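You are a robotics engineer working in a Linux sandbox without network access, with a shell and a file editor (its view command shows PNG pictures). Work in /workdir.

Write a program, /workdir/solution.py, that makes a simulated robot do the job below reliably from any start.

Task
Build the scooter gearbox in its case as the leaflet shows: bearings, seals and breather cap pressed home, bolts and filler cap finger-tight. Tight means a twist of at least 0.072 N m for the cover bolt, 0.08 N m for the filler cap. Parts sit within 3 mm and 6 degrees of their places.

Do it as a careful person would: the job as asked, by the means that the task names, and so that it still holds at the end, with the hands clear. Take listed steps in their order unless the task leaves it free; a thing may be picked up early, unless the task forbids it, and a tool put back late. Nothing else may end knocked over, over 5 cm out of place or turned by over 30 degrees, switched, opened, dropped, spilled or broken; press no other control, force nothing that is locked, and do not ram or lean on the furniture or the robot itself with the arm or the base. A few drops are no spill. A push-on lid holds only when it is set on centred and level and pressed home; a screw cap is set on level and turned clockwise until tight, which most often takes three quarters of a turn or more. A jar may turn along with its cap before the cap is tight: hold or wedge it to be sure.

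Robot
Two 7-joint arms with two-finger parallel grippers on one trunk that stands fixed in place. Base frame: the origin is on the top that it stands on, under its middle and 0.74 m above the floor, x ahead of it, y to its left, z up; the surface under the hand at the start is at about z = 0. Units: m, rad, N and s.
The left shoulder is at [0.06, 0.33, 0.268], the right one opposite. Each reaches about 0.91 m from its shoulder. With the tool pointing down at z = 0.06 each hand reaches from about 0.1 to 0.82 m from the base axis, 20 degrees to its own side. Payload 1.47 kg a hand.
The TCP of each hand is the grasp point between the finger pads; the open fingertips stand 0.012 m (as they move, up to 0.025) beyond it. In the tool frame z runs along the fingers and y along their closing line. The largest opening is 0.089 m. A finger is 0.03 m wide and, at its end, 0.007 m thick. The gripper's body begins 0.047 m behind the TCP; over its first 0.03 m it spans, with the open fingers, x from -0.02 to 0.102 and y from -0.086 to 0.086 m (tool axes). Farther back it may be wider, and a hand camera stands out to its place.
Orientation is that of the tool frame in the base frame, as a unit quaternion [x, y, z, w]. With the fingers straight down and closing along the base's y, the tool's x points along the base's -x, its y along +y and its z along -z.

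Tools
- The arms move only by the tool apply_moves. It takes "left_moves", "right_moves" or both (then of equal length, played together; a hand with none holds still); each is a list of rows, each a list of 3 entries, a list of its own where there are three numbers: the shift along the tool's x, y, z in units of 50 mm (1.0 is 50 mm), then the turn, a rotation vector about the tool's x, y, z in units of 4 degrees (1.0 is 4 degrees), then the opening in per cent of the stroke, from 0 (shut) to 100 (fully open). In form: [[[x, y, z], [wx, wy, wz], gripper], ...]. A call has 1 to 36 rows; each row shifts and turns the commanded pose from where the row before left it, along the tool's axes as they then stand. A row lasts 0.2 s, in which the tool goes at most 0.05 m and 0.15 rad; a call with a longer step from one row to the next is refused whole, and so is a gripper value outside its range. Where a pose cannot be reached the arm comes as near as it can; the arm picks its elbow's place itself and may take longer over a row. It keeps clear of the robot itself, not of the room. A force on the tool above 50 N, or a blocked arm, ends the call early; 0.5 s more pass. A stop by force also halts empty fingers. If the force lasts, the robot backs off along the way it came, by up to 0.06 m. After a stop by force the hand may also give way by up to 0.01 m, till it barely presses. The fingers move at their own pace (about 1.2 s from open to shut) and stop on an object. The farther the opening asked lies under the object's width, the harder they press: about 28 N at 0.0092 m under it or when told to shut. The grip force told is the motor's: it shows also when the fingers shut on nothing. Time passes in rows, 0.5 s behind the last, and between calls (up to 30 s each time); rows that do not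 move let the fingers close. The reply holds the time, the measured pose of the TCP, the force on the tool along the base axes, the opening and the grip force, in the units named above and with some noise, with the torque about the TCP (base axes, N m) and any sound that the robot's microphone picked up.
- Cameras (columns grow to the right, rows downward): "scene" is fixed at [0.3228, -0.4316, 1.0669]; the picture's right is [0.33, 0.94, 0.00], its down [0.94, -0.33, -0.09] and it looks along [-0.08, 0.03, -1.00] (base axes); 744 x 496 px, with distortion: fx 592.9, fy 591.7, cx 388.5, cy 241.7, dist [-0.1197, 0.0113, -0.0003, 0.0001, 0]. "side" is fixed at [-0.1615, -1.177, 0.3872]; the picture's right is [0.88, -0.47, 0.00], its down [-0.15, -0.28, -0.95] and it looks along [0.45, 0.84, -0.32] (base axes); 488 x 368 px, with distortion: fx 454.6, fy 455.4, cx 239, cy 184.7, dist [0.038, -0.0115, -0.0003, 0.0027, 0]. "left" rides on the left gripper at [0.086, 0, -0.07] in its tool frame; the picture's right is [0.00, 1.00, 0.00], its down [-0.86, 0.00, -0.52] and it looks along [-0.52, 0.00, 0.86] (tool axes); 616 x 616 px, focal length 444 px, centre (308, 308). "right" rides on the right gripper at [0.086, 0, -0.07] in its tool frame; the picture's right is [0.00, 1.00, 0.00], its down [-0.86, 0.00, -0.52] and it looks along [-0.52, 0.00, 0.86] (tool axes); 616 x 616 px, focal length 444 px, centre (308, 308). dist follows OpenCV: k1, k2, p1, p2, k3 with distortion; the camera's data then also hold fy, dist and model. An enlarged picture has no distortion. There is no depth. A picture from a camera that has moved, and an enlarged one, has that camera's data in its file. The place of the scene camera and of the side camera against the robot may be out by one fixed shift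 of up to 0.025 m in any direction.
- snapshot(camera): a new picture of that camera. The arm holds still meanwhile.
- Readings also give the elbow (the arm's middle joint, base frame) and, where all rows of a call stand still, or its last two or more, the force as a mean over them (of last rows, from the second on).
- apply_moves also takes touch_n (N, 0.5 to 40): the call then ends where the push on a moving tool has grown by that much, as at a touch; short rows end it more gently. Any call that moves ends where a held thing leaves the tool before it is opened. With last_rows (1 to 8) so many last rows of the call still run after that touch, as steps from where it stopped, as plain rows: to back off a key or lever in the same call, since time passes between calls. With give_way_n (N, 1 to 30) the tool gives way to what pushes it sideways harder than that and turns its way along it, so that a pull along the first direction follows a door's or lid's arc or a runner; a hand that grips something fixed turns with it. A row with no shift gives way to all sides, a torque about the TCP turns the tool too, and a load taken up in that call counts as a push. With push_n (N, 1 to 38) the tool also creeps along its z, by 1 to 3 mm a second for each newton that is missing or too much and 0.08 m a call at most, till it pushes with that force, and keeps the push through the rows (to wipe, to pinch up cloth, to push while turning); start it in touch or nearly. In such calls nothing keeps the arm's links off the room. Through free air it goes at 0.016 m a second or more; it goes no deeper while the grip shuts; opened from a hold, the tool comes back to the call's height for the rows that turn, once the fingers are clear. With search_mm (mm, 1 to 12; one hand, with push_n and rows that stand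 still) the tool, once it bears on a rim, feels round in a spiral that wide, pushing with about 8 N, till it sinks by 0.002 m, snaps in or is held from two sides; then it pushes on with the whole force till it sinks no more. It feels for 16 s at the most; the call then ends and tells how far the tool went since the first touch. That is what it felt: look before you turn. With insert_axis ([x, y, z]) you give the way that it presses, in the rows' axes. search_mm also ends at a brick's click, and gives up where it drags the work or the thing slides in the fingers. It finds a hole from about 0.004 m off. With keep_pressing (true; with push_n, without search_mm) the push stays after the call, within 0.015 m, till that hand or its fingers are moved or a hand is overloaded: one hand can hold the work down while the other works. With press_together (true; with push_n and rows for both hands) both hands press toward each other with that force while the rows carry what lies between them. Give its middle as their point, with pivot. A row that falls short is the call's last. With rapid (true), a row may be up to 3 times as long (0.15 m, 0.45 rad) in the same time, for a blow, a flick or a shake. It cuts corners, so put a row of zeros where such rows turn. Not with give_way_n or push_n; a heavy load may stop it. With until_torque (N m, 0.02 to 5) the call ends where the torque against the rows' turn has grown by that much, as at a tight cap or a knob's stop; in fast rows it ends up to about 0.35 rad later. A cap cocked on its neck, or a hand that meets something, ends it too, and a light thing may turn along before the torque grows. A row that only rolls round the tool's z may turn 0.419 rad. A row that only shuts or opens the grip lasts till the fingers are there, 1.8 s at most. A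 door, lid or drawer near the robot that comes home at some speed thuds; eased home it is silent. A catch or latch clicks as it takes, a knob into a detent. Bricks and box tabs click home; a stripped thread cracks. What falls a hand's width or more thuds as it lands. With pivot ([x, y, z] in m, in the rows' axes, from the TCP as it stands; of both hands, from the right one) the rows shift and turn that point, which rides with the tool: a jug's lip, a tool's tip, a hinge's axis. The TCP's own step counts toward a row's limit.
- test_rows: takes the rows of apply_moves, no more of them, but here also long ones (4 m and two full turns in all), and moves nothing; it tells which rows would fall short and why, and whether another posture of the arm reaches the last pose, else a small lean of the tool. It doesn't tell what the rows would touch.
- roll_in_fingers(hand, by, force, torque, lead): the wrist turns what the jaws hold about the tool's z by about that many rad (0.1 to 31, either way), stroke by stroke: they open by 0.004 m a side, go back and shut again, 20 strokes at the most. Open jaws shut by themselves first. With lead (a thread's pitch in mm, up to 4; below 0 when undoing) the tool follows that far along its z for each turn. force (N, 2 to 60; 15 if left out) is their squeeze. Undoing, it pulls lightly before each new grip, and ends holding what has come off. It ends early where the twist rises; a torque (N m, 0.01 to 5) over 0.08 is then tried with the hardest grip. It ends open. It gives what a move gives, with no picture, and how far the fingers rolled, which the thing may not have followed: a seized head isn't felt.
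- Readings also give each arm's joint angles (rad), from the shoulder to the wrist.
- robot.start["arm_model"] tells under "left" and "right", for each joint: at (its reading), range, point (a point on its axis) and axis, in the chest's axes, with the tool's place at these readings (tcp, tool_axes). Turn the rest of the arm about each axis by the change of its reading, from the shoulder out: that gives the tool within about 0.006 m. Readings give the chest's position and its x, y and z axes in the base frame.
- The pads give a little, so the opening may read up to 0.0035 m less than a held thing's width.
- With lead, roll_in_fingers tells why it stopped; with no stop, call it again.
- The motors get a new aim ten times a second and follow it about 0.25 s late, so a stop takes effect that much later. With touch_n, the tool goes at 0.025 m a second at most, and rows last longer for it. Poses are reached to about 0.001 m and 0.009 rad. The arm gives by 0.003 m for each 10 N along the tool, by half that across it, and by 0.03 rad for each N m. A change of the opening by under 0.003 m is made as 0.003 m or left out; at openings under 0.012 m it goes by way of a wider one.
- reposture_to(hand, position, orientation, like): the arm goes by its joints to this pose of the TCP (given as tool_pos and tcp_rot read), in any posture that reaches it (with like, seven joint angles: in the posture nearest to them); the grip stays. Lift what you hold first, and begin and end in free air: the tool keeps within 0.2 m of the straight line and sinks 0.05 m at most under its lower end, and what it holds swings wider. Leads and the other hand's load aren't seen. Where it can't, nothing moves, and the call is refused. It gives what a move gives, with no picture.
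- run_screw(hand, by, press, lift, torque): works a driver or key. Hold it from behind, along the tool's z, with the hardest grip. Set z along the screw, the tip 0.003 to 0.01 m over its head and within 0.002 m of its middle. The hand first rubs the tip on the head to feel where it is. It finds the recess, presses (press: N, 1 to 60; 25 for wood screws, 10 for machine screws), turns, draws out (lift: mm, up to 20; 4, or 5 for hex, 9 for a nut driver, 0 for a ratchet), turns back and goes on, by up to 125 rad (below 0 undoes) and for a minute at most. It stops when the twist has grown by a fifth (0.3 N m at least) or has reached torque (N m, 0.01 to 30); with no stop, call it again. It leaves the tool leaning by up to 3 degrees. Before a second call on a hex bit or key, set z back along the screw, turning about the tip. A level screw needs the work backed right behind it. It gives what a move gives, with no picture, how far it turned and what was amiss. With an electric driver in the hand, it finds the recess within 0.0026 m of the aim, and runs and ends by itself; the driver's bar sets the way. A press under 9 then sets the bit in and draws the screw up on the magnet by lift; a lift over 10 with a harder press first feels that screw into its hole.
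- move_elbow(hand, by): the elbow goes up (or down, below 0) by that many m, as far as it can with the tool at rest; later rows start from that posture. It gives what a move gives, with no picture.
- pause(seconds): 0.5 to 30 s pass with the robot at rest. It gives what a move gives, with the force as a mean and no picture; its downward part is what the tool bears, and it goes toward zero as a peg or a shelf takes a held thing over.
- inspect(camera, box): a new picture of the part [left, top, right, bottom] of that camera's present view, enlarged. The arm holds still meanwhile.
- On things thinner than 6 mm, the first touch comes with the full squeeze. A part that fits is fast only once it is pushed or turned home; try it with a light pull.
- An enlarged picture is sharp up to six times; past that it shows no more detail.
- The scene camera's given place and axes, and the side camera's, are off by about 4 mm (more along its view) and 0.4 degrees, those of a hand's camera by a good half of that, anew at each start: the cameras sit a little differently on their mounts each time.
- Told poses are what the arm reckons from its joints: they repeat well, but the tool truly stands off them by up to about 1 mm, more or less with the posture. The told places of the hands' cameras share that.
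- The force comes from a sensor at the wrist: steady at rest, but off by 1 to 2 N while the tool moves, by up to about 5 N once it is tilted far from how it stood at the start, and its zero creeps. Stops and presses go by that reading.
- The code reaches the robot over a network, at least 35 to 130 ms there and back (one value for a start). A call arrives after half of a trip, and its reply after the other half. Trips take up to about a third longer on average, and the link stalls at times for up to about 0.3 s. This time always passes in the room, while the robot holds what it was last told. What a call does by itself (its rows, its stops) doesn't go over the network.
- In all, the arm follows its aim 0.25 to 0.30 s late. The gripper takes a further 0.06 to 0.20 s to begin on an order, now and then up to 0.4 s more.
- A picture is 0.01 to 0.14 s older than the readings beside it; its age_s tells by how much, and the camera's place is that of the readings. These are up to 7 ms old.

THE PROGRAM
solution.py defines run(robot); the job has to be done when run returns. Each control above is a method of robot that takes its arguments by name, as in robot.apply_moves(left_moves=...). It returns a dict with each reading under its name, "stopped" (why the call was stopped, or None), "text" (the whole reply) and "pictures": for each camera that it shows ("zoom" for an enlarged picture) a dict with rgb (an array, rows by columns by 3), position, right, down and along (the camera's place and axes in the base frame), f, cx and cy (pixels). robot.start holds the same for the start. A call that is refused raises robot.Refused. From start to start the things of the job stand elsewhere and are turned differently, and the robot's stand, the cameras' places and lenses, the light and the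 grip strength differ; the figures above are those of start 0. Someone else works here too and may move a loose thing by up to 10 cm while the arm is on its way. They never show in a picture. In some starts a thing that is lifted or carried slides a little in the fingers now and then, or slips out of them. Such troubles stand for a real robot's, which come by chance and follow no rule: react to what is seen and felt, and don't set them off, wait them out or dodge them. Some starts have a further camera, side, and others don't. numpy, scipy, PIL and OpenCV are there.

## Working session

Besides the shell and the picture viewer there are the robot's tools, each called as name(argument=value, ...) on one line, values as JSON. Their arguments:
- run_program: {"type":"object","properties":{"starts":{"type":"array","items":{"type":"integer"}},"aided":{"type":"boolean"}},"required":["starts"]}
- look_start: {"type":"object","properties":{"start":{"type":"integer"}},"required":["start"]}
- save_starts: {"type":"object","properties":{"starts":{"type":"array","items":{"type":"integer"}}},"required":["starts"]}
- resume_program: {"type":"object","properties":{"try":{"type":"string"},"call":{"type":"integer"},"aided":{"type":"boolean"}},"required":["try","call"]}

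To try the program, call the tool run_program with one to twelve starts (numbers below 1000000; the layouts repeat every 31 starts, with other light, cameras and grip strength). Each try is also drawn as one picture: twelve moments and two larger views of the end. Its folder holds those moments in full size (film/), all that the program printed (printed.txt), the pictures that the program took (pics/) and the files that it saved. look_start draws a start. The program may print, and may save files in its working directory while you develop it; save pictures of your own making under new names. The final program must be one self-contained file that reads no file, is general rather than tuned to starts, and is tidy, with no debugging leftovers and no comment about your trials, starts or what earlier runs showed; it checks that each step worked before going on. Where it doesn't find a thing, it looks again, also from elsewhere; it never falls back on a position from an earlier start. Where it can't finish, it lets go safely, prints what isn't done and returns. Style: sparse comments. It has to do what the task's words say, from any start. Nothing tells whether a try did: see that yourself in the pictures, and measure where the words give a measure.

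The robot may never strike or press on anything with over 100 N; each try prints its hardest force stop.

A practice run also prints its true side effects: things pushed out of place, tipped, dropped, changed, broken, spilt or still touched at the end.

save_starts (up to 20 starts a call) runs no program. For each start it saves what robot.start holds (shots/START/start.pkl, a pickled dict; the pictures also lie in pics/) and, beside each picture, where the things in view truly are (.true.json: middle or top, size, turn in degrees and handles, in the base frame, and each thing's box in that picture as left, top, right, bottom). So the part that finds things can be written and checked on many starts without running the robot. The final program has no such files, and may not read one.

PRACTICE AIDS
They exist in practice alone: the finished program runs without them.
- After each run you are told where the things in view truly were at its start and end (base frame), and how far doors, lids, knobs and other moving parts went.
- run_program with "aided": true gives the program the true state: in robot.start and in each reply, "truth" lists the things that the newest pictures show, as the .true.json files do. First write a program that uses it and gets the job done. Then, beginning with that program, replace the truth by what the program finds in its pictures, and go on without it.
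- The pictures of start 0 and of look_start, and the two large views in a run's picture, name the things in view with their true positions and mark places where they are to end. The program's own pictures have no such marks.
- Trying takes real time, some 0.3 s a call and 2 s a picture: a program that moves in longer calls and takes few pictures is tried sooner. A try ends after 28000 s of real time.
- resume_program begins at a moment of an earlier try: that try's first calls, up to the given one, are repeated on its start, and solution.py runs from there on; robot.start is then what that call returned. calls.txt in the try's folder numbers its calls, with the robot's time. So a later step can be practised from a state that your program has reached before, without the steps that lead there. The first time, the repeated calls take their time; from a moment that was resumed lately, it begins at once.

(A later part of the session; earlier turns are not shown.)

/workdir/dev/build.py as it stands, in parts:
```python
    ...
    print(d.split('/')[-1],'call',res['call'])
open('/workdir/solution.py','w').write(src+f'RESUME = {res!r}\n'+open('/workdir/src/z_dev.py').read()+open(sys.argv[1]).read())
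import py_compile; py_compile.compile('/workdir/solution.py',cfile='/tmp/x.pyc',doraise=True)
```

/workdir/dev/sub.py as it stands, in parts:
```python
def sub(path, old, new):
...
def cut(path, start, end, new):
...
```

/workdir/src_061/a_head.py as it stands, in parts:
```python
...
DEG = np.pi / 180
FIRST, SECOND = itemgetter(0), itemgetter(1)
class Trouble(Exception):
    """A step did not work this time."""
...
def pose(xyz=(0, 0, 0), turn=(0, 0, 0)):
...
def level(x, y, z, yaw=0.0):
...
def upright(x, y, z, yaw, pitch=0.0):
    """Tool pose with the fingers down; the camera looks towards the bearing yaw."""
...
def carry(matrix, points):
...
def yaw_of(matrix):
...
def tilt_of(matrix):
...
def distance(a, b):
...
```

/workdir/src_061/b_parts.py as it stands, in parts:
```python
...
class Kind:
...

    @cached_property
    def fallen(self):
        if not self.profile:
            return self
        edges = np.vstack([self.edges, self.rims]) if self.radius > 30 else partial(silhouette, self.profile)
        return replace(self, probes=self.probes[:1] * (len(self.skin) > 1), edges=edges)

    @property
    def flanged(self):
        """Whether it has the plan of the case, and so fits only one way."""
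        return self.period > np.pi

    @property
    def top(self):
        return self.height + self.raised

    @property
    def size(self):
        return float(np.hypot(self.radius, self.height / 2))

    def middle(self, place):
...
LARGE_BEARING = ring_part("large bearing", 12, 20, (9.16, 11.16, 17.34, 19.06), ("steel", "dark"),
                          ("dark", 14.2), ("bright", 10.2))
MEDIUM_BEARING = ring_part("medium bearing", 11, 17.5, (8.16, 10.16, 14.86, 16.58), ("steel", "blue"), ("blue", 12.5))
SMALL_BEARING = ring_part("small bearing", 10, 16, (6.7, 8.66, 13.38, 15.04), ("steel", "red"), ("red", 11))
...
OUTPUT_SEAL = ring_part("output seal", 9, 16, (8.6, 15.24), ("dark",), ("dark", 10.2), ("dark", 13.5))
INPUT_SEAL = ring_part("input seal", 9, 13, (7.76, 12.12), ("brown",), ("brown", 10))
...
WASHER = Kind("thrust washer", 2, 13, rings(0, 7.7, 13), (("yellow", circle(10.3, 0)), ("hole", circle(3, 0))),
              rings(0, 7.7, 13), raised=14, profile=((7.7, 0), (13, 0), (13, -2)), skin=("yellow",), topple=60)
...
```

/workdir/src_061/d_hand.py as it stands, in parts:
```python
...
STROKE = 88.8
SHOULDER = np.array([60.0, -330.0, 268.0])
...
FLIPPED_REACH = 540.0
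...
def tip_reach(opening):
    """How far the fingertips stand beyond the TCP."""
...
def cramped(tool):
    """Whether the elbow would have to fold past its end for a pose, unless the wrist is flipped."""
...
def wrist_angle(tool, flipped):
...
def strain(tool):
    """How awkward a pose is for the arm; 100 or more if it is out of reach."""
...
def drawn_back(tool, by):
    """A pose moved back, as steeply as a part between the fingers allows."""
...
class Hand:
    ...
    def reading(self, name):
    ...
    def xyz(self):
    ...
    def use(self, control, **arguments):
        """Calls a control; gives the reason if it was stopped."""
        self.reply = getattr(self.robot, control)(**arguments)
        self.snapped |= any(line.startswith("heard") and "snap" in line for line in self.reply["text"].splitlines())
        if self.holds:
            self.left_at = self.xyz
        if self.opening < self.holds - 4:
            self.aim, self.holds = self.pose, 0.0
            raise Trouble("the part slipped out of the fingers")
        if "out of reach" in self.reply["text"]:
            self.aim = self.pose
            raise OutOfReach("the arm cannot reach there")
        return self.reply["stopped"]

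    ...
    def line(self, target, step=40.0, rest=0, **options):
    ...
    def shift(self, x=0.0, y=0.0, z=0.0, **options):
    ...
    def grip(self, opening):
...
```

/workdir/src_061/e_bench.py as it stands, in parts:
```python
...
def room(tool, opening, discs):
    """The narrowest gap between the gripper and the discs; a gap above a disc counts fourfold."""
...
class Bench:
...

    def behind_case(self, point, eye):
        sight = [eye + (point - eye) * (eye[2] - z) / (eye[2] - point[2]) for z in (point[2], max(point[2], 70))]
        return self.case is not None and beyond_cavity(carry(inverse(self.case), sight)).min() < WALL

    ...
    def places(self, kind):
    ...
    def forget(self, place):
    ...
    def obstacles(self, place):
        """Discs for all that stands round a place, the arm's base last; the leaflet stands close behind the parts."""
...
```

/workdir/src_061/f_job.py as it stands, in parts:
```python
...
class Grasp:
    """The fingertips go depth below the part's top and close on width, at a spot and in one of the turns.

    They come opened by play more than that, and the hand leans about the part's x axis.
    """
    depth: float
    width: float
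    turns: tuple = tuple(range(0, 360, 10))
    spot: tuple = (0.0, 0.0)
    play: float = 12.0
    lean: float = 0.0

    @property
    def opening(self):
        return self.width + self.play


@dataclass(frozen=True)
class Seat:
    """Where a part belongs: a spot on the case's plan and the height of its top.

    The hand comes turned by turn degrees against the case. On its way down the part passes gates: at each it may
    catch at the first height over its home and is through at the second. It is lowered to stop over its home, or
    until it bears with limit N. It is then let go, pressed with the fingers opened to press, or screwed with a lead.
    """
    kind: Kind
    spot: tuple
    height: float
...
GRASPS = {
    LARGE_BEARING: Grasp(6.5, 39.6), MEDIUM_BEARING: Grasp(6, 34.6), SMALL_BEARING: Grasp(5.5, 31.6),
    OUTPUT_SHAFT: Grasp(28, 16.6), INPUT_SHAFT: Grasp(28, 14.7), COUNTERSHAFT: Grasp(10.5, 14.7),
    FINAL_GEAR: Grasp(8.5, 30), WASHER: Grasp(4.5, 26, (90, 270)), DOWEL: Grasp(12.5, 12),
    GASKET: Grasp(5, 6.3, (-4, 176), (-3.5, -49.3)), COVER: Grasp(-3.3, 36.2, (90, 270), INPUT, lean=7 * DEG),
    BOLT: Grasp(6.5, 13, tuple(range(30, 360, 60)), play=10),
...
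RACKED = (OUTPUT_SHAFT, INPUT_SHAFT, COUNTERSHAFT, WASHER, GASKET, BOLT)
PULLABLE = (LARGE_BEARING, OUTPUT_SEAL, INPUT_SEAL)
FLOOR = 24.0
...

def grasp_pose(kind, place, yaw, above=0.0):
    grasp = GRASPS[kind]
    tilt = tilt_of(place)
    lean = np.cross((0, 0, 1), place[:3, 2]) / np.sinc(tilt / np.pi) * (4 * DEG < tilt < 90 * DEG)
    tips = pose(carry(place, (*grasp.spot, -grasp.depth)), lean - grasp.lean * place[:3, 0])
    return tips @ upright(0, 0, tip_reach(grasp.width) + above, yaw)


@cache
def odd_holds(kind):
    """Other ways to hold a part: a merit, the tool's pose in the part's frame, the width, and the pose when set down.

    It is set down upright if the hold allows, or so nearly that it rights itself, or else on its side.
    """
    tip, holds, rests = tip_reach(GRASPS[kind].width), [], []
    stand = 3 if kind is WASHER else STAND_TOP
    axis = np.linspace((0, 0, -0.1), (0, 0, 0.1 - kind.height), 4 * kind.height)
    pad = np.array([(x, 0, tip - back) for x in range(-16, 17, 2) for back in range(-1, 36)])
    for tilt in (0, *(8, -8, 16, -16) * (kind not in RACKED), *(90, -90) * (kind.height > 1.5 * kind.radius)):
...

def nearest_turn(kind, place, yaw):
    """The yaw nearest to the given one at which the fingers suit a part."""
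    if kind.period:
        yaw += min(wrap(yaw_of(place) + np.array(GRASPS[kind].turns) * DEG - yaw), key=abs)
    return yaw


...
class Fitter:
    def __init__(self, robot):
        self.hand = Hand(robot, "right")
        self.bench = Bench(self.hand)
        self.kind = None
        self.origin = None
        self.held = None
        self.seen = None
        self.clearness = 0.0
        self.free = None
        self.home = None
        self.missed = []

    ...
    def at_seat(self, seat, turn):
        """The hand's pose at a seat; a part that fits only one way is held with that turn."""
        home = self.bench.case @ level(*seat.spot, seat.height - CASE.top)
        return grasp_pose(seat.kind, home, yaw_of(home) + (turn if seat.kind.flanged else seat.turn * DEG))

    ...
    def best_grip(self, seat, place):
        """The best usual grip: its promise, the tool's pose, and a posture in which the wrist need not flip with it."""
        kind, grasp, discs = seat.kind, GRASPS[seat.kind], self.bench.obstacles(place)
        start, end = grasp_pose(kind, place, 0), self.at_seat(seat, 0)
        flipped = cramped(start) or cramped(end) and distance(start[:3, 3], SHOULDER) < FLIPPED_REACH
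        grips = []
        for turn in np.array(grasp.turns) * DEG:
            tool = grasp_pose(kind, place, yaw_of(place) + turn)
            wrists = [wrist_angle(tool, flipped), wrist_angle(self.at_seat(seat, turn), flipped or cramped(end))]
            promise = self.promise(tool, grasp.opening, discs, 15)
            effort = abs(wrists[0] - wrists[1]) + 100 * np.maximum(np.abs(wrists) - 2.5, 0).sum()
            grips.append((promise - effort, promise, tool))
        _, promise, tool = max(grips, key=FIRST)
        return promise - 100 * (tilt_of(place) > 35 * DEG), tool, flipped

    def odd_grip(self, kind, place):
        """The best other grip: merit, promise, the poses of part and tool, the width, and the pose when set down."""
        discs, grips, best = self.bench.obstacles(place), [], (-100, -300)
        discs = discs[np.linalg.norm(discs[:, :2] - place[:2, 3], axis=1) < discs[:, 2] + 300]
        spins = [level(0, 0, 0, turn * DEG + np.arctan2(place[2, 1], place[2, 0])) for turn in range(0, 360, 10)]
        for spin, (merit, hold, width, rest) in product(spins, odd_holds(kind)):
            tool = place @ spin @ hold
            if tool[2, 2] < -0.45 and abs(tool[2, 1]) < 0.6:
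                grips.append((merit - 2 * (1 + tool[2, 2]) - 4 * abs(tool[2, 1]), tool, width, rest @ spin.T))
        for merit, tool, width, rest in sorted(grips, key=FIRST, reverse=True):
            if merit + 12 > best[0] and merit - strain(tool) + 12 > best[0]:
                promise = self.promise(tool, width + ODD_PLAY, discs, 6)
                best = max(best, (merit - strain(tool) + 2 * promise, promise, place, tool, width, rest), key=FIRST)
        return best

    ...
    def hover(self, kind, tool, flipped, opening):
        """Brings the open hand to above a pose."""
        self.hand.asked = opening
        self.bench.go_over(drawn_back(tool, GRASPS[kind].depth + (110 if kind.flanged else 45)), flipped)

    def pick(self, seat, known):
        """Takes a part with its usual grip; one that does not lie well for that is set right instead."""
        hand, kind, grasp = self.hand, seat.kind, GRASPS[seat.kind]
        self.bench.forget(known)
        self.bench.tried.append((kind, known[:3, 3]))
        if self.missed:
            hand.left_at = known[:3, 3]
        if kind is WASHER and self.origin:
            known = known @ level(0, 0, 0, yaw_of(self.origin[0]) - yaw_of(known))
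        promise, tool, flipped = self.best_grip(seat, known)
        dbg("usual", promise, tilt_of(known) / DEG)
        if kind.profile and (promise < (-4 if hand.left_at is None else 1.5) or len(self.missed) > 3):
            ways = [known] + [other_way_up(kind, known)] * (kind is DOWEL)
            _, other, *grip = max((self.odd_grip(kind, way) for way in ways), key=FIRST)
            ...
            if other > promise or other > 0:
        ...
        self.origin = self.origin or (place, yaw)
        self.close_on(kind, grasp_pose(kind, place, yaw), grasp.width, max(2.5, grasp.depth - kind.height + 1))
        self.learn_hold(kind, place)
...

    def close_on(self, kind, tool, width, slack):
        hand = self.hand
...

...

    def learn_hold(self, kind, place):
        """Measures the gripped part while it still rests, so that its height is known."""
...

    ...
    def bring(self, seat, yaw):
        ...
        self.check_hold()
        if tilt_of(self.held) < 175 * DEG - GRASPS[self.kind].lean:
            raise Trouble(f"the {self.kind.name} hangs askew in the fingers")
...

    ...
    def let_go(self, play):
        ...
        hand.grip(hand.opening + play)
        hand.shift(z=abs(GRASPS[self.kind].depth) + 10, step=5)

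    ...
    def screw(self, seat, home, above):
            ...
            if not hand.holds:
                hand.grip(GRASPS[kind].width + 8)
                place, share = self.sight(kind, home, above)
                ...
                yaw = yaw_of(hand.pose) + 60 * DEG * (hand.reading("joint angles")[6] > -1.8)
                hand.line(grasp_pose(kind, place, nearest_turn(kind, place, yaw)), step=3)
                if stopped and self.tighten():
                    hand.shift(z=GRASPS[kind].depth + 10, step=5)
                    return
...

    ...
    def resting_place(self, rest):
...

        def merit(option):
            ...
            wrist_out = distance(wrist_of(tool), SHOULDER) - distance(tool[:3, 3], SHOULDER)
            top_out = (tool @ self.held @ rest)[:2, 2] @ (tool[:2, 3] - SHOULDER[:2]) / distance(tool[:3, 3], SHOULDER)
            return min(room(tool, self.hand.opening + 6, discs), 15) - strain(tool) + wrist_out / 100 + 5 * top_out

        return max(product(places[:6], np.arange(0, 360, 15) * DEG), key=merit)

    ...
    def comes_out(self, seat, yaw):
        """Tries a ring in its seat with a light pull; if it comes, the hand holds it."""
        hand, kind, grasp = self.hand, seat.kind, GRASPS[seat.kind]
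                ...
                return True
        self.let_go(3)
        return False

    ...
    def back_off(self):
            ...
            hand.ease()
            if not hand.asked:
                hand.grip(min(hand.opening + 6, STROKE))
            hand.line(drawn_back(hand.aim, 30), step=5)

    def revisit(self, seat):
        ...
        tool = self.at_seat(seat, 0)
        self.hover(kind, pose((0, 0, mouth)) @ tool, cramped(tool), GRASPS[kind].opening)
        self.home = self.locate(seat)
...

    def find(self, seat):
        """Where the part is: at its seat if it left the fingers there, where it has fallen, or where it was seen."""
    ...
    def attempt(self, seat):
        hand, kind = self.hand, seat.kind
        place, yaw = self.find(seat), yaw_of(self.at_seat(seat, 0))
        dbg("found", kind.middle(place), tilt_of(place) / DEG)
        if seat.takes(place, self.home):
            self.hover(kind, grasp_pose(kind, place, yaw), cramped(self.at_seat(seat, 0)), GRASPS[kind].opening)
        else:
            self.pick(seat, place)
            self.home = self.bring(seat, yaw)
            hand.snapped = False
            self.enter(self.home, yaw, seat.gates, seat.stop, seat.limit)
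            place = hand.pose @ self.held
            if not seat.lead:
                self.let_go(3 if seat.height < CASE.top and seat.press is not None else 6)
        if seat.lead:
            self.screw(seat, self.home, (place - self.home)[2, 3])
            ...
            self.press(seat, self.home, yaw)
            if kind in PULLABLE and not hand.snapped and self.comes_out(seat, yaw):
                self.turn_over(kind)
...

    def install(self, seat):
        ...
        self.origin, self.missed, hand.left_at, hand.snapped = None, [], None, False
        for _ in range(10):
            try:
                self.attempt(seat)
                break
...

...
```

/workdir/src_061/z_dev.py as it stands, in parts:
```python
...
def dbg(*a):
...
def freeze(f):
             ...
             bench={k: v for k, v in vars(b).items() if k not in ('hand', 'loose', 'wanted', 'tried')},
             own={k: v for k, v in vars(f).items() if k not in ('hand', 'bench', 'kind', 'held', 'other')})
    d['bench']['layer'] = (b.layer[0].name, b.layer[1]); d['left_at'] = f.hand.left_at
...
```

```bash
cd /workdir && grep "^   " runs/069_start769/log.txt | cut -c1-250
```

```text
   [('cover', array([ 207., -134.])), ('gasket', array([ 387., -141.])), ('output seal', array([ 343., -720.])), ('input seal', array([ 441., -609.])), ('filler cap', array([ 250., -757.])), ('bolt', array([ 409., -729.])), ('bolt', array([ 408., -69
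   usual 15 0.00
   look gasket [-0.34 -2.39 -0.28] -0.28 0.03 0.92
   grip 6.40 [-0.05 -0.59  0.68] [-0.1  0.2  0.3]
   ref [ -0.73 -49.46  20.11] [ -0.43 -49.27  20.1 ] [ -0.31 -49.24  19.77] [0.09 0.05] 0.73
   carry [ 75. 154. 214. 214. 214. 214. 214. 214. 214. 214. 214. 214. 214. 214. 214. 214. 214. 214. 214. 214. 214.] 4.20
   hold [ -0.43 -49.27  20.1 ] [-0.14 -0.01  0.11] 0.02 [0.17 0.06] 0.71
   look gasket [-0.3  -2.31  0.  ] -12.00 0.00 0.97
   RESULT 15 14 4 False [ 0.73 -1.32  0.42] 5.60 [ 0.23 -1.12  0.02] [-0.3 -0.3  3.1] 26.4 | [ 108. -633.   15.] 0 [0.014, 0.016] 5.60 25.4
   look gasket [0.2  0.56 0.  ] -12.00 0.00 0.97
   RESULT 15 14 0 False [-0.25 -1.42  0.52] 5.20 [-0.15 -1.62  0.22] [ 0.  -0.2  2.6] 26.0 | [ 108. -634.   15.] 0 [0.014, 0.016] 5.20 26.3
   look gasket [-0.26 -0.71  0.  ] -12.00 0.00 0.97
   RESULT 25 14 4 False [ 0.04 -1.82  0.51] 5.60 [ 0.14 -2.32  0.11] [-0.3  0.1  2.9] 26.5 | [ 108. -634.   15.] 0 [0.014, 0.015] 5.60 26.4
   look gasket [-0.03  0.65 -0.  ] -12.00 0.00 0.97
   RESULT 25 14 0 False [-0.03 -2.21  0.61] 5.60 [ 0.17 -2.51  0.31] [-0.2  0.5  2.9] 26.7 | [ 108. -633.   16.] 0 [0.015, 0.016] 5.60 26.6
   look gasket [ 0.15  0.36 -0.  ] -12.00 0.00 0.97
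   RESULT 8 12 3 False [-0.02  0.52  0.57] 5.20 [-0.62  0.62  0.17] [0.2 0.1 3.1] 25.6 | [ 107. -633.   15.] 0 [0.014, 0.016] 5.20 26.3
   look gasket [-0.3 -0.1  0. ] -12.00 0.00 0.97
   RESULT 15 14 2.50 False [0.04 0.38 0.42] 5.20 [-0.06  0.18  0.02] [-0.4  0.3  3.1] 26.6 | [ 108. -632.   15.] 0 [0.014, 0.016] 5.20 26.0
```

```bash
cd /workdir && python - <<'E'
exec(open('/workdir/dev/sub.py').read())
sub(J,'''    They come opened by play more than that, and the hand leans about the part's x axis.
    """''','''    They come opened by play more than that, and the hand leans about the part's x axis.
    A hand with a pitch takes the part with the lower corners of the fingers alone.
    """''')
sub(J,'''    lean: float = 0.0

    @property
    def opening(self):
        return self.width + self.play
''','''    lean: float = 0.0
    pitch: float = 0.0

    @property
    def opening(self):
        return self.width + self.play

    def tool_at(self, place, yaw):
        tilt = tilt_of(place)
        lean = np.cross((0, 0, 1), place[:3, 2]) / np.sinc(tilt / np.pi) * (4 * DEG < tilt < 90 * DEG)
        tips = pose(carry(place, (*self.spot, -self.depth)), lean - self.lean * place[:3, 0])
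        return tips @ upright(0, 0, 0, yaw, self.pitch) @ pose((-14 * bool(self.pitch), 0, -tip_reach(self.width)))

    def by_corners(self, depth):
        """The grasp for a part that stands out from what is round it by no more than depth."""
        return replace(self, depth=depth, turns=self.turns if any(self.spot) else Grasp.turns, play=5, pitch=14 * DEG)
''')
cut(J,"def grasp_pose(","@cache\ndef odd_holds","")
sub(J,"PULLABLE = (LARGE_BEARING, OUTPUT_SEAL, INPUT_SEAL)","PRESSED_RINGS = (SMALL_BEARING, MEDIUM_BEARING, LARGE_BEARING, OUTPUT_SEAL, INPUT_SEAL)")
sub(J,"kind in PULLABLE","kind in PRESSED_RINGS")
sub(J,"        self.kind = None\n","        self.kind = None\n        self.grasp = None\n")
sub(J,"return grasp_pose(seat.kind, home, yaw_of(home)","return self.grasp.tool_at(home, yaw_of(home)")
cut(J,"        kind, grasp, discs = seat.kind, GRASPS[seat.kind], self.bench.obstacles(place)","    def odd_grip",'''        discs, grips = self.bench.obstacles(place), []
        for turn in np.array(self.grasp.turns) * DEG:
            tool, end = self.grasp.tool_at(place, yaw_of(place) + turn), self.at_seat(seat, turn)
            flipped = cramped(tool) or cramped(end) and distance(tool[:3, 3], SHOULDER) < FLIPPED_REACH
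            wrists = [wrist_angle(tool, flipped), wrist_angle(end, flipped or cramped(end))]
            promise = self.promise(tool, self.grasp.opening, discs, 15)
            effort = abs(wrists[0] - wrists[1]) + 100 * np.maximum(np.abs(wrists) - 2.5, 0).sum()
            grips.append((promise - effort, promise, tool, flipped))
        _, promise, tool, flipped = max(grips, key=FIRST)
        return promise - 100 * (tilt_of(place) > 35 * DEG), tool, flipped

''')
sub(J,"drawn_back(tool, GRASPS[kind].depth + (110","drawn_back(tool, self.grasp.depth + (110")
cut(J,"        hand, kind, grasp = self.hand, seat.kind, GRASPS[seat.kind]\n        self.bench.forget(known)","            ways = [known]",'''        hand, kind = self.hand, seat.kind
        self.bench.forget(known)
        self.bench.tried.append((kind, known[:3, 3]))
        if self.missed:
            hand.left_at = known[:3, 3]
        if kind.height < 3 and hand.left_at is not None:
            self.grasp = self.grasp.by_corners(kind.height)
        elif kind is WASHER and self.origin:
            known = known @ level(0, 0, 0, yaw_of(self.origin[0]) - yaw_of(known))
        grasp, (promise, tool, flipped) = self.grasp, self.best_grip(seat, known)
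        dbg("usual", promise, tilt_of(known) / DEG)
        awkward = promise < (-4 if hand.left_at is None else 1.5) or len(self.missed) > 3
        if awkward and kind.profile and (not grasp.pitch or tilt_of(known) > 10 * DEG):
''')
sub(J,"self.close_on(kind, grasp_pose(kind, place, yaw), grasp.width, max(2.5","self.close_on(kind, grasp.tool_at(place, yaw), grasp.width, max(2.5")
cut(J,"    def close_on(","    def learn_hold",'''    def close_on(self, kind, tool, width, slack, squeeze=STROKE):
        hand = self.hand
        if not hand.line(drawn_back(tool, abs(self.grasp.depth) + 12), step=15, touch_n=5):
            hand.line(tool, step=3, rest=1, touch_n=5)
        if hand.xyz[2] > tool[2, 3] + slack:
            raise Trouble(f"the fingers met something beside the {kind.name}")
        if self.grasp.pitch:
            hand.shift(z=-2.5, step=1.5, touch_n=2)
            hand.shift(z=-1)
        hand.grip(max(width - squeeze, 0))
        dbg("grip", hand.opening, hand.xyz - tool[:3, 3], hand.force, hand.grip_force)
        if not width - 2.5 < hand.opening < width + slack or hand.grip_force < 2:
            raise Trouble(f"the fingers missed the {kind.name}")
        self.kind = kind

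    def lift(self):
        self.hand.holds = self.hand.opening
        self.hand.shift(z=25, step=5)
        self.missed.clear()
        self.bench.trust_last_try()

''')
sub(J,"175 * DEG - GRASPS[self.kind].lean:","175 * DEG - self.grasp.lean - self.grasp.pitch:")
sub(J,"hand.shift(z=abs(GRASPS[self.kind].depth) + 10, step=5)","hand.shift(z=abs(self.grasp.depth) + 10, step=5)")
sub(J,"hand.grip(GRASPS[kind].width + 8)","hand.grip(self.grasp.width + 8)")
sub(J,"hand.line(grasp_pose(kind, place, nearest_turn(kind, place, yaw)), step=3)","hand.line(self.grasp.tool_at(place, nearest_turn(kind, place, yaw)), step=3)")
sub(J,"hand.shift(z=GRASPS[kind].depth + 10, step=5)","hand.shift(z=self.grasp.depth + 10, step=5)")
cut(J,"            top_out = (tool @ self.held @ rest)","        return max(product(places[:6]",'''            return sum(min(room(each, self.hand.opening + 6, discs), 15) - strain(each)
                       for each in (tool, *raising_poses(tool @ self.held @ rest))) + wrist_out / 100

''')
sub(J,"def nearest_turn(",'''def raising_poses(place):
    """About where the tool will be to stand up a part that lies on its side, even if it rolls a little."""
    yaws = np.arctan2(place[1, 2], place[0, 2]) + np.array([-20, 20]) * DEG
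    return [upright(*place[:3, 3], yaw, -60 * DEG) @ pose((0, 0, -15)) for yaw in yaws if tilt_of(place) > 45 * DEG]


def nearest_turn(''')
cut(J,'''        """Tries a ring in its seat with a light pull''',"        self.let_go(3)\n        return False",'''        """Tries a ring in its seat with a light grip and a light pull; if it comes, the hand holds it."""
        hand, kind = self.hand, seat.kind
        self.grasp = grasp = self.grasp.by_corners(min(self.grasp.depth, seat.height - FLOOR))
        for squeeze in (3, *(2, 1.6, 1.2) * 5):
            hand.grip(grasp.opening)
            with suppress(Trouble):
                self.close_on(kind, grasp.tool_at(self.home, yaw), grasp.width, 2.5, squeeze)
                self.learn_hold(kind, self.home)
                hand.holds = hand.opening
                if hand.shift(z=12, step=1.5, touch_n=6):
                    break
                return True
''')
sub(J,"cramped(tool), GRASPS[kind].opening)","cramped(tool), self.grasp.opening)")
sub(J,"        hand, kind = self.hand, seat.kind\n        place, yaw = self.find(seat)","        hand, kind, self.grasp = self.hand, seat.kind, GRASPS[seat.kind]\n        place, yaw = self.find(seat)")
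sub(J,"self.hover(kind, grasp_pose(kind, place, yaw), cramped(self.at_seat(seat, 0)), GRASPS[kind].opening)","self.hover(kind, self.grasp.tool_at(place, yaw), cramped(self.at_seat(seat, 0)), self.grasp.opening)")
sub(J,"        for _ in range(10):\n            try:\n                self.attempt","        for _ in range(15):\n            try:\n                self.attempt")
sub(J,"            if not hand.asked:\n","            if hand.grip_force > 2:\n")
sub(B,"    def behind_case(",'''    def trust_last_try(self):
        self.tried = [(kind, spot) for kind, spot in self.tried if distance(spot, self.tried[-1][1]) > 10]

    def behind_case(''')
sub(H,"    @property\n    def tips(self):",'''    @property
    def grip_force(self):
        return float(self.reading("grip_force"))

    @property
    def tips(self):''')
sub(H,"        if self.opening < self.holds - 4:","        if self.holds and (self.opening < self.holds - 4 or self.grip_force < 0.5):")
sub('/workdir/src/z_dev.py',"('hand', 'bench', 'kind', 'held', 'other')","('hand', 'bench', 'kind', 'held', 'other', 'grasp')")
E
grep -n "grasp_pose\|GRASPS" src/*.py | cut -c1-170; grep -h -B1 "^   grip" runs/053*/log.txt | grep -o "o=[0-9.]*/[0-9]*" | cut -d/ -f2 | sort -n | uniq -c | head -5; grep -h "g=3[01]\.[0-9]" runs/068_start816/log.txt | grep "r2 d=\[0. 0. 0.\]" | grep -o "g=[0-9.]*\|t=[0-9][0-9]*\|o=[0-9.]*/[0-9]*" | tr '\n' ' '
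```

```text
src/f_job.py:58:GRASPS = {
src/f_job.py:104:    tip, holds, rests = tip_reach(GRASPS[kind].width), [], []
src/f_job.py:134:    tip = tip_reach(GRASPS[kind].width)
src/f_job.py:149:        yaw += min(wrap(yaw_of(place) + np.array(GRASPS[kind].turns) * DEG - yaw), key=abs)
src/f_job.py:556:        hand, width, discs = self.hand, GRASPS[kind].width, self.bench.standing()
src/f_job.py:627:        if left_at is not None and distance(left_at, self.home[:3, 3]) < 30 + np.hypot(*GRASPS[seat.kind].spot):
src/f_job.py:634:        hand, kind, self.grasp = self.hand, seat.kind, GRASPS[seat.kind]
      1 21
      1 22
      2 23
      1 26
     24 27
g=31.4 t=228 o=31.3/0 g=31.4 t=229 o=31.3/0 g=30.9 t=239 o=31.0/0 g=30.9 t=240 o=31.0/0 g=30.3 t=251 o=30.2/6 g=30.3 t=252 o=29.9/5 g=31.2 t=263 o=31.3/0 g=31.2 t=264 o=31.3/0 g=30.5 t=276 o=28.8/0 g=30.5 t=277 o=31.0/0 g=31.0 t=288 o=30.2/3 g=31.0 t=288 o=30.2/4 g=30.0 t=299 o=30.2/4 g=30.0 t=300 o=30.2/5 g=30.5 t=324 o=31.7/2 g=30.5 t=325 o=31.7/2 
```

```bash
cd /workdir && ls && wc -l src/*.py && cat src/a_head.py src/b_parts.py
```

```text
dev
pics
runs
shots
solution.py
src
src_051
src_053
src_061
src_old
src_pre52
start0
    96 src/a_head.py
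   211 src/b_parts.py
   395 src/c_vision.py
   281 src/d_hand.py
   315 src/e_bench.py
   685 src/f_job.py
    20 src/g_run.py
   119 src/z_dev.py
  2122 total
"""Builds the scooter gearbox with the right hand, in the order of the leaflet.

Lengths are in mm and angles in rad. Poses are 4 x 4 matrices in the robot's base frame.
"""
from contextlib import suppress
from dataclasses import dataclass, replace
from functools import cache, cached_property, partial
from itertools import combinations, permutations, product
from operator import itemgetter

import cv2
import numpy as np
from scipy import ndimage
from scipy.optimize import least_squares
from scipy.spatial.distance import cdist
from scipy.spatial.transform import Rotation

DEG = np.pi / 180
FIRST, SECOND = itemgetter(0), itemgetter(1)


class Trouble(Exception):
    """A step did not work this time."""


class OutOfReach(Trouble):
    """The arm fell short of a pose."""


class GiveUp(Exception):
    """The job cannot go on."""


# Poses

def pose(xyz=(0, 0, 0), turn=(0, 0, 0)):
    matrix = np.eye(4)
    matrix[:3, :3] = Rotation.from_rotvec(turn).as_matrix()
    matrix[:3, 3] = xyz
    return matrix


def level(x, y, z, yaw=0.0):
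    return pose((x, y, z), (0, 0, yaw))


def upright(x, y, z, yaw, pitch=0.0):
    """Tool pose with the fingers down; the camera looks towards the bearing yaw."""
    return level(x, y, z, yaw) @ pose(turn=(0, np.pi - pitch, 0))


def carry(matrix, points):
    return np.asarray(points, float) @ matrix[:3, :3].T + matrix[:3, 3]


def inverse(matrix):
    return np.linalg.inv(matrix)


def turn_of(matrix):
    return Rotation.from_matrix(matrix[:3, :3]).as_rotvec()


def yaw_of(matrix):
    return np.arctan2(-matrix[0, 1], matrix[1, 1])


def tilt_of(matrix):
    return np.arccos(np.clip(matrix[2, 2], -1, 1))


def tipped(matrix, pivot, by):
    """A pose turned about a point so that its tilt grows by an angle."""
    way = np.arctan2(matrix[1, 2], matrix[0, 2])
    return pose(pivot, (-by * np.sin(way), by * np.cos(way), 0)) @ pose(-pivot) @ matrix


def levelled(matrix):
    """The nearest pose whose z axis points straight up or down."""
    return tipped(matrix, matrix[:3, 3], -wrap(tilt_of(matrix), np.pi))


def apart(a, b, lever):
    """How far two poses differ, with their turn measured at the end of a lever."""
    change = inverse(a) @ b
    return float(np.linalg.norm([*change[:3, 3], *(lever * turn_of(change))]))


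def wrap(angle, period=2 * np.pi):
    return (angle + period / 2) % period - period / 2


def distance(a, b):
    return float(np.hypot(a[0] - b[0], a[1] - b[1]))


# Shapes. An edge point is x, y, z, its outward normal, and the side from which it shows (0: any, 1: near, -1: far).

def circle(radius, z, x=0.0, y=0.0, side=0):
    angles = np.linspace(0, 2 * np.pi, int(np.clip(5 * radius, 24, 80)), endpoint=False)
    c, s = np.cos(angles), np.sin(angles)
    return np.c_[x + radius * c, y + radius * s, z + 0 * c, c, s, side + 0 * c]


def rings(z, *radii):
    return np.vstack([circle(radius, z) for radius in radii])


def moved(edges, by):
    return np.c_[carry(by, edges[:, :3]), edges[:, 3:5] @ by[:2, :2].T, edges[:, 5]]


def repeated(edges, count):
    return np.vstack([moved(edges, level(0, 0, 0, 2 * np.pi * i / count)) for i in range(count)])


def straight(x, y_from, y_to, z):
    return np.linspace((x, y_from, z, 1, 0, 0), (x, y_to, z, 1, 0, 0), 8)


def girth(profile, z):
    """The radius of a turned body at a height."""
    radii, heights = np.transpose(profile)
    return np.interp(-z, -heights, radii, 0, 0)


def silhouette(profile, eye):
    """The edges of a turned body that show from a point in its own frame; those along its axis have no normal."""
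    edges = [circle(*corner) for corner in profile]
    for (radius, top), (_, foot) in zip(profile, profile[1:]):
        if top - foot > 3 and np.hypot(*eye[:2]) > 2 * radius:
            for side in (1, -1):
                angle = np.arctan2(eye[1], eye[0]) + side * np.arccos(radius / np.hypot(*eye[:2]))
                ends = [(radius * np.cos(angle), radius * np.sin(angle), z, 0, 0, 0) for z in (top - 0.5, foot + 0.5)]
                edges.append(np.linspace(*ends, int(1.5 * (top - foot))))
    edges = np.vstack(edges)
    steps = np.geomspace(1, 4 * max(profile)[0], 16)[:, None] * eye / np.linalg.norm(eye)
    x, y, z = (edges[:, None, :3] + steps).T
    return edges[(np.hypot(x, y) >= girth(profile, z) - 0.2).all(0)]


# The case, its gasket and its cover share one plan, with x towards the output shaft.
INPUT, COUNTER, OUTPUT = (-57.8, 0.0), (-7.6, 0.0), (46.6, 0.0)
BOLT_HOLES = ((-87.55, -35.33), (87.55, 45.47), (87.55, -45.47), (-87.55, 35.33))
DOWEL_HOLES = ((-17.87, 58.3), (44.5, -61.25))
NIPPLE, FILLER_HOLE = (6.35, 34.13), (8.4, -34.14)
CAVITY = ((INPUT, 33.05), (COUNTER, 46.1), (OUTPUT, 48.05))
WALL, LUG = 6.15, 11.13


def beyond_cavity(points):
    angles = np.linspace(0, 2 * np.pi, 180, endpoint=False)
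    normals = np.c_[np.cos(angles), np.sin(angles)]
    support = np.max([normals @ centre + radius for centre, radius in CAVITY], 0)
    return (np.asarray(points)[..., :2] @ normals.T - support).max(-1)


def contour(grown, z):
    """The cavity's outline, grown outwards."""
    corners = np.vstack([circle(radius + grown, 0, *centre)[:, :2] for centre, radius in CAVITY])
    corners = cv2.convexHull(corners.astype(np.float32))[:, 0].astype(float)
    loop = np.vstack([corners, corners[:1]])
    lengths = np.r_[0, np.cumsum(np.linalg.norm(np.diff(loop, axis=0), axis=1))]
    x, y = (np.interp(np.arange(0, lengths[-1], 2.5), lengths, loop[:, i]) for i in (0, 1))
    normal = np.c_[np.roll(y, -1) - np.roll(y, 1), np.roll(x, 1) - np.roll(x, -1)]
    return np.c_[x, y, z + 0 * x, normal / np.linalg.norm(normal, axis=1, keepdims=True), 0 * x]


def flange(z, bolt_radius, dowel_radius, hollow):
    outer = contour(WALL, z)
    edges = [contour(0, z)] if hollow else []
    for centre in BOLT_HOLES + DOWEL_HOLES:
        lug = circle(LUG, z, *centre)
        outer = outer[np.linalg.norm(outer[:, :2] - centre, axis=1) > LUG + 1]
        edges += [lug[beyond_cavity(lug) > WALL + 1],
                  circle(bolt_radius if centre in BOLT_HOLES else dowel_radius, z, *centre)]
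    return np.vstack(edges + [outer])


# Tints as log(red / green) and log(green / blue) with their spreads, then brightness against the surroundings.
TINTS = {
    "table": (0.24, 0.26, 0.10, 0.20, 0.0, 9.0),
    "wood": (0.23, 0.35, 0.13, 0.20, 0.0, 9.0),
    "grey": (0.04, 0.02, 0.12, 0.18, 0.0, 9.0),
    "steel": (0.07, 0.05, 0.15, 0.2, 0.0, 9.0),
    "bright": (0.04, 0.03, 0.13, 0.20, 0.9, 9.0),
    "dark": (0.03, 0.0, 0.12, 0.18, 0.0, 0.95),
    "hole": (0.17, 0.14, 0.18, 0.24, 0.0, 1.0),
    "blue": (-0.32, -0.42, 0.25, 0.25, 0.0, 9.0),
    "red": (0.78, 0.10, 0.22, 0.15, 0.0, 9.0),
    "brown": (0.47, 0.17, 0.12, 0.13, 0.0, 9.0),
    "orange": (0.57, 0.64, 0.20, 0.36, 0.0, 9.0),
    "yellow": (0.18, 0.64, 0.16, 0.20, 0.0, 9.0),
    "green": (-0.34, 0.27, 0.20, 0.20, 0.0, 9.0),
}


@dataclass(frozen=True, eq=False)
class Kind:
    """A kind of part; its frame lies in the middle of its top face.

    It is searched for by its rims and by the tints at its probes, and measured by its edges, which repeat
    with the period. It lies raised above the table if it comes on a stand. The search ignores finer detail.
    When it has fallen it is known by its profile (radius, z) and its skin's tints, tilted by up to topple degrees.
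    """
    name: str
    height: float
    radius: float
    rims: np.ndarray
    probes: tuple
    edges: np.ndarray
    period: float = 0.0
    raised: float = 0.0
    detail: float = 0.2
    profile: tuple = ()
    skin: tuple = ()
    topple: float = 180.0

    @cached_property
    def fallen(self):
        if not self.profile:
            return self
        edges = np.vstack([self.edges, self.rims]) if self.radius > 30 else partial(silhouette, self.profile)
        return replace(self, probes=self.probes[:1] * (len(self.skin) > 1), edges=edges)

    @property
    def flanged(self):
        """Whether it has the plan of the case, and so fits only one way."""
        return self.period > np.pi

    @property
    def top(self):
        return self.height + self.raised

    @property
    def size(self):
        return float(np.hypot(self.radius, self.height / 2))

    def middle(self, place):
        return carry(place, (0, 0, -self.height / 2))


def ring_part(name, height, radius, radii, skin, *probes):
    probes = tuple((tint, circle(at, 0)) for tint, at in probes)
    upper = [(at, 0) for at in radii] + [(radius, radii[-1] - radius)]
    lower = [(at, -height - z) for at, z in upper[::-1]]
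    return Kind(name, height, radius, rings(0, *radii), (*probes, ("table", circle(radius + 5, -height / 2))),
                rings(0, *radii), profile=(*upper, *lower), skin=skin, topple=90)


def shaft(name, height, radius, steps, *profile):
    probes = (("bright", circle(3.0, 0)), ("grey", circle(radius - 2, 24 - height, side=1)),
              ("wood", circle(17, 10 - height, side=1)))
    edges = np.vstack([circle(*profile[0])] + [circle(*profile[step], side=1) for step in steps])
    return Kind(name, height, radius, circle(*profile[0]), probes, edges, raised=6, profile=profile, skin=("steel",))


def gear(name, height, radius, hub, recess, hole, raised, *profile):
    probes = (("grey", circle(hub[-1] - 2.5, 0)), ("grey", circle(recess[0] + 2, recess[1])))
    edges = np.vstack([rings(0, *hub), repeated(circle(*hole), 6)])
    return Kind(name, height, radius, np.vstack([rings(0, *hub), circle(*recess)]), probes, edges, 60 * DEG, raised,
                profile=(*((at, 0) for at in hub), *profile), skin=("steel",), topple=45)


def flange_part(name, height, holes, hollow, tint, raised=0.0, more=np.zeros((0, 6))):
    edges = flange(0, *holes, hollow)
    return Kind(name, height, 105, edges, ((tint, contour(3, 0)),), np.vstack([edges, more]), 360 * DEG, raised)


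LARGE_BEARING = ring_part("large bearing", 12, 20, (9.16, 11.16, 17.34, 19.06), ("steel", "dark"),
                          ("dark", 14.2), ("bright", 10.2))
MEDIUM_BEARING = ring_part("medium bearing", 11, 17.5, (8.16, 10.16, 14.86, 16.58), ("steel", "blue"), ("blue", 12.5))
SMALL_BEARING = ring_part("small bearing", 10, 16, (6.7, 8.66, 13.38, 15.04), ("steel", "red"), ("red", 11))
DOWEL = ring_part("dowel", 18, 6, (3.94, 5.14), ("steel",), ("bright", 4.6), ("hole", 1.5))
OUTPUT_SEAL = ring_part("output seal", 9, 16, (8.6, 15.24), ("dark",), ("dark", 10.2), ("dark", 13.5))
INPUT_SEAL = ring_part("input seal", 9, 13, (7.76, 12.12), ("brown",), ("brown", 10))
BREATHER = replace(ring_part("breather cap", 15, 7.5, (5.5,), ("dark",), ("dark", 1.5), ("dark", 4.6)),
                   rims=np.vstack([circle(5.5, 0), circle(7.5, -2)]),
                   edges=np.vstack([circle(5.5, 0), circle(7.5, -2), circle(7.5, -15, side=1)]),
                   profile=((5.5, 0), (7.5, -2), (7.5, -15), (4.3, -15)), topple=180)
FLUTE = np.array([(12.52, 0, 0, 1, 0, 0), (11.13, 1.96, 0, 0.985, 0.174, 0),
                  (11.85, 1.13, 0, 0.62, 0.78, 0), (11.85, -1.13, 0, 0.62, -0.78, 0)])
FILLER = replace(ring_part("filler cap", 21, 12.5, (11.9,), ("orange",), ("orange", 3), ("orange", 9)),
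                 edges=repeated(FLUTE, 18), period=20 * DEG, detail=0.9, topple=180,
                 profile=((12.3, 0), (12.3, -13.5), (5.7, -13.5), (5.7, -20.5)))
OUTPUT_SHAFT = shaft("output shaft", 92, 12, (4, 5, 6), (6.22, 0), (8.3, -2), (8.3, -48), (9.73, -50), (9.73, -68.85),
                     (11.97, -68.85), (11.97, -83.7), (7.3, -83.7), (7.3, -91.5))
INPUT_SHAFT = shaft("input shaft", 82, 10.5, (2,), (5.54, 0), (7.35, -1.8), (7.35, -57), (10.5, -57), (10.5, -73.6),
                    (4.8, -73.6), (4.8, -81.5))
COUNTERSHAFT = gear("countershaft", 52, 39, (5.52,), (31.9, -31), (4.95, -33.45, 21.97), 6, (7.35, -1.8), (7.35, -13),
                    (14, -13), (14, -31), (31.9, -31), (38, -31), (38, -43.5), (6.3, -43.5), (6.3, -52))
FINAL_GEAR = gear("final gear", 22, 43, (9.87, 15.02), (34.85, -10), (5.93, -12.55, 24.95), 0, (15.02, -10),
                  (34.85, -10), (42, -10), (42, -22))
WASHER = Kind("thrust washer", 2, 13, rings(0, 7.7, 13), (("yellow", circle(10.3, 0)), ("hole", circle(3, 0))),
              rings(0, 7.7, 13), raised=14, profile=((7.7, 0), (13, 0), (13, -2)), skin=("yellow",), topple=60)
RAILS = repeated(np.vstack([straight(x, side * 13, side * 19, -2) for x in (7, 11.2) for side in (1, -1)]), 2)
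BOLT = Kind("bolt", 36, 8.5, circle(6.8, 0), (("yellow", circle(4, 0)), ("yellow", circle(7, -9))),
            np.vstack([repeated(straight(6.07, -2.6, 2.6, 0), 6), circle(8.47, -9.34, side=1),
                       circle(8.47, -10.26, side=1), circle(3.8, -33.6, side=1)]), 60 * DEG,
            profile=((6.5, 0), (6.5, -9.3), (8.47, -9.8), (3.9, -10.3), (3.9, -35)), skin=("yellow",))
CASE = flange_part("case", 63.7, (4.0, 5.97), True, "grey")
GASKET = flange_part("gasket", 1.2, (4.57, 6.37), True, "green", 12)
COVER = flange_part("cover", 6, (4.4, 6.2), False, "grey", more=np.vstack(
    [circle(radius, 12, *centre) for centre, radii in ((INPUT, (13.17, 18.1)), (OUTPUT, (16.19, 21.12)))
     for radius in radii] + [circle(6.08, 3, *FILLER_HOLE)]))
```

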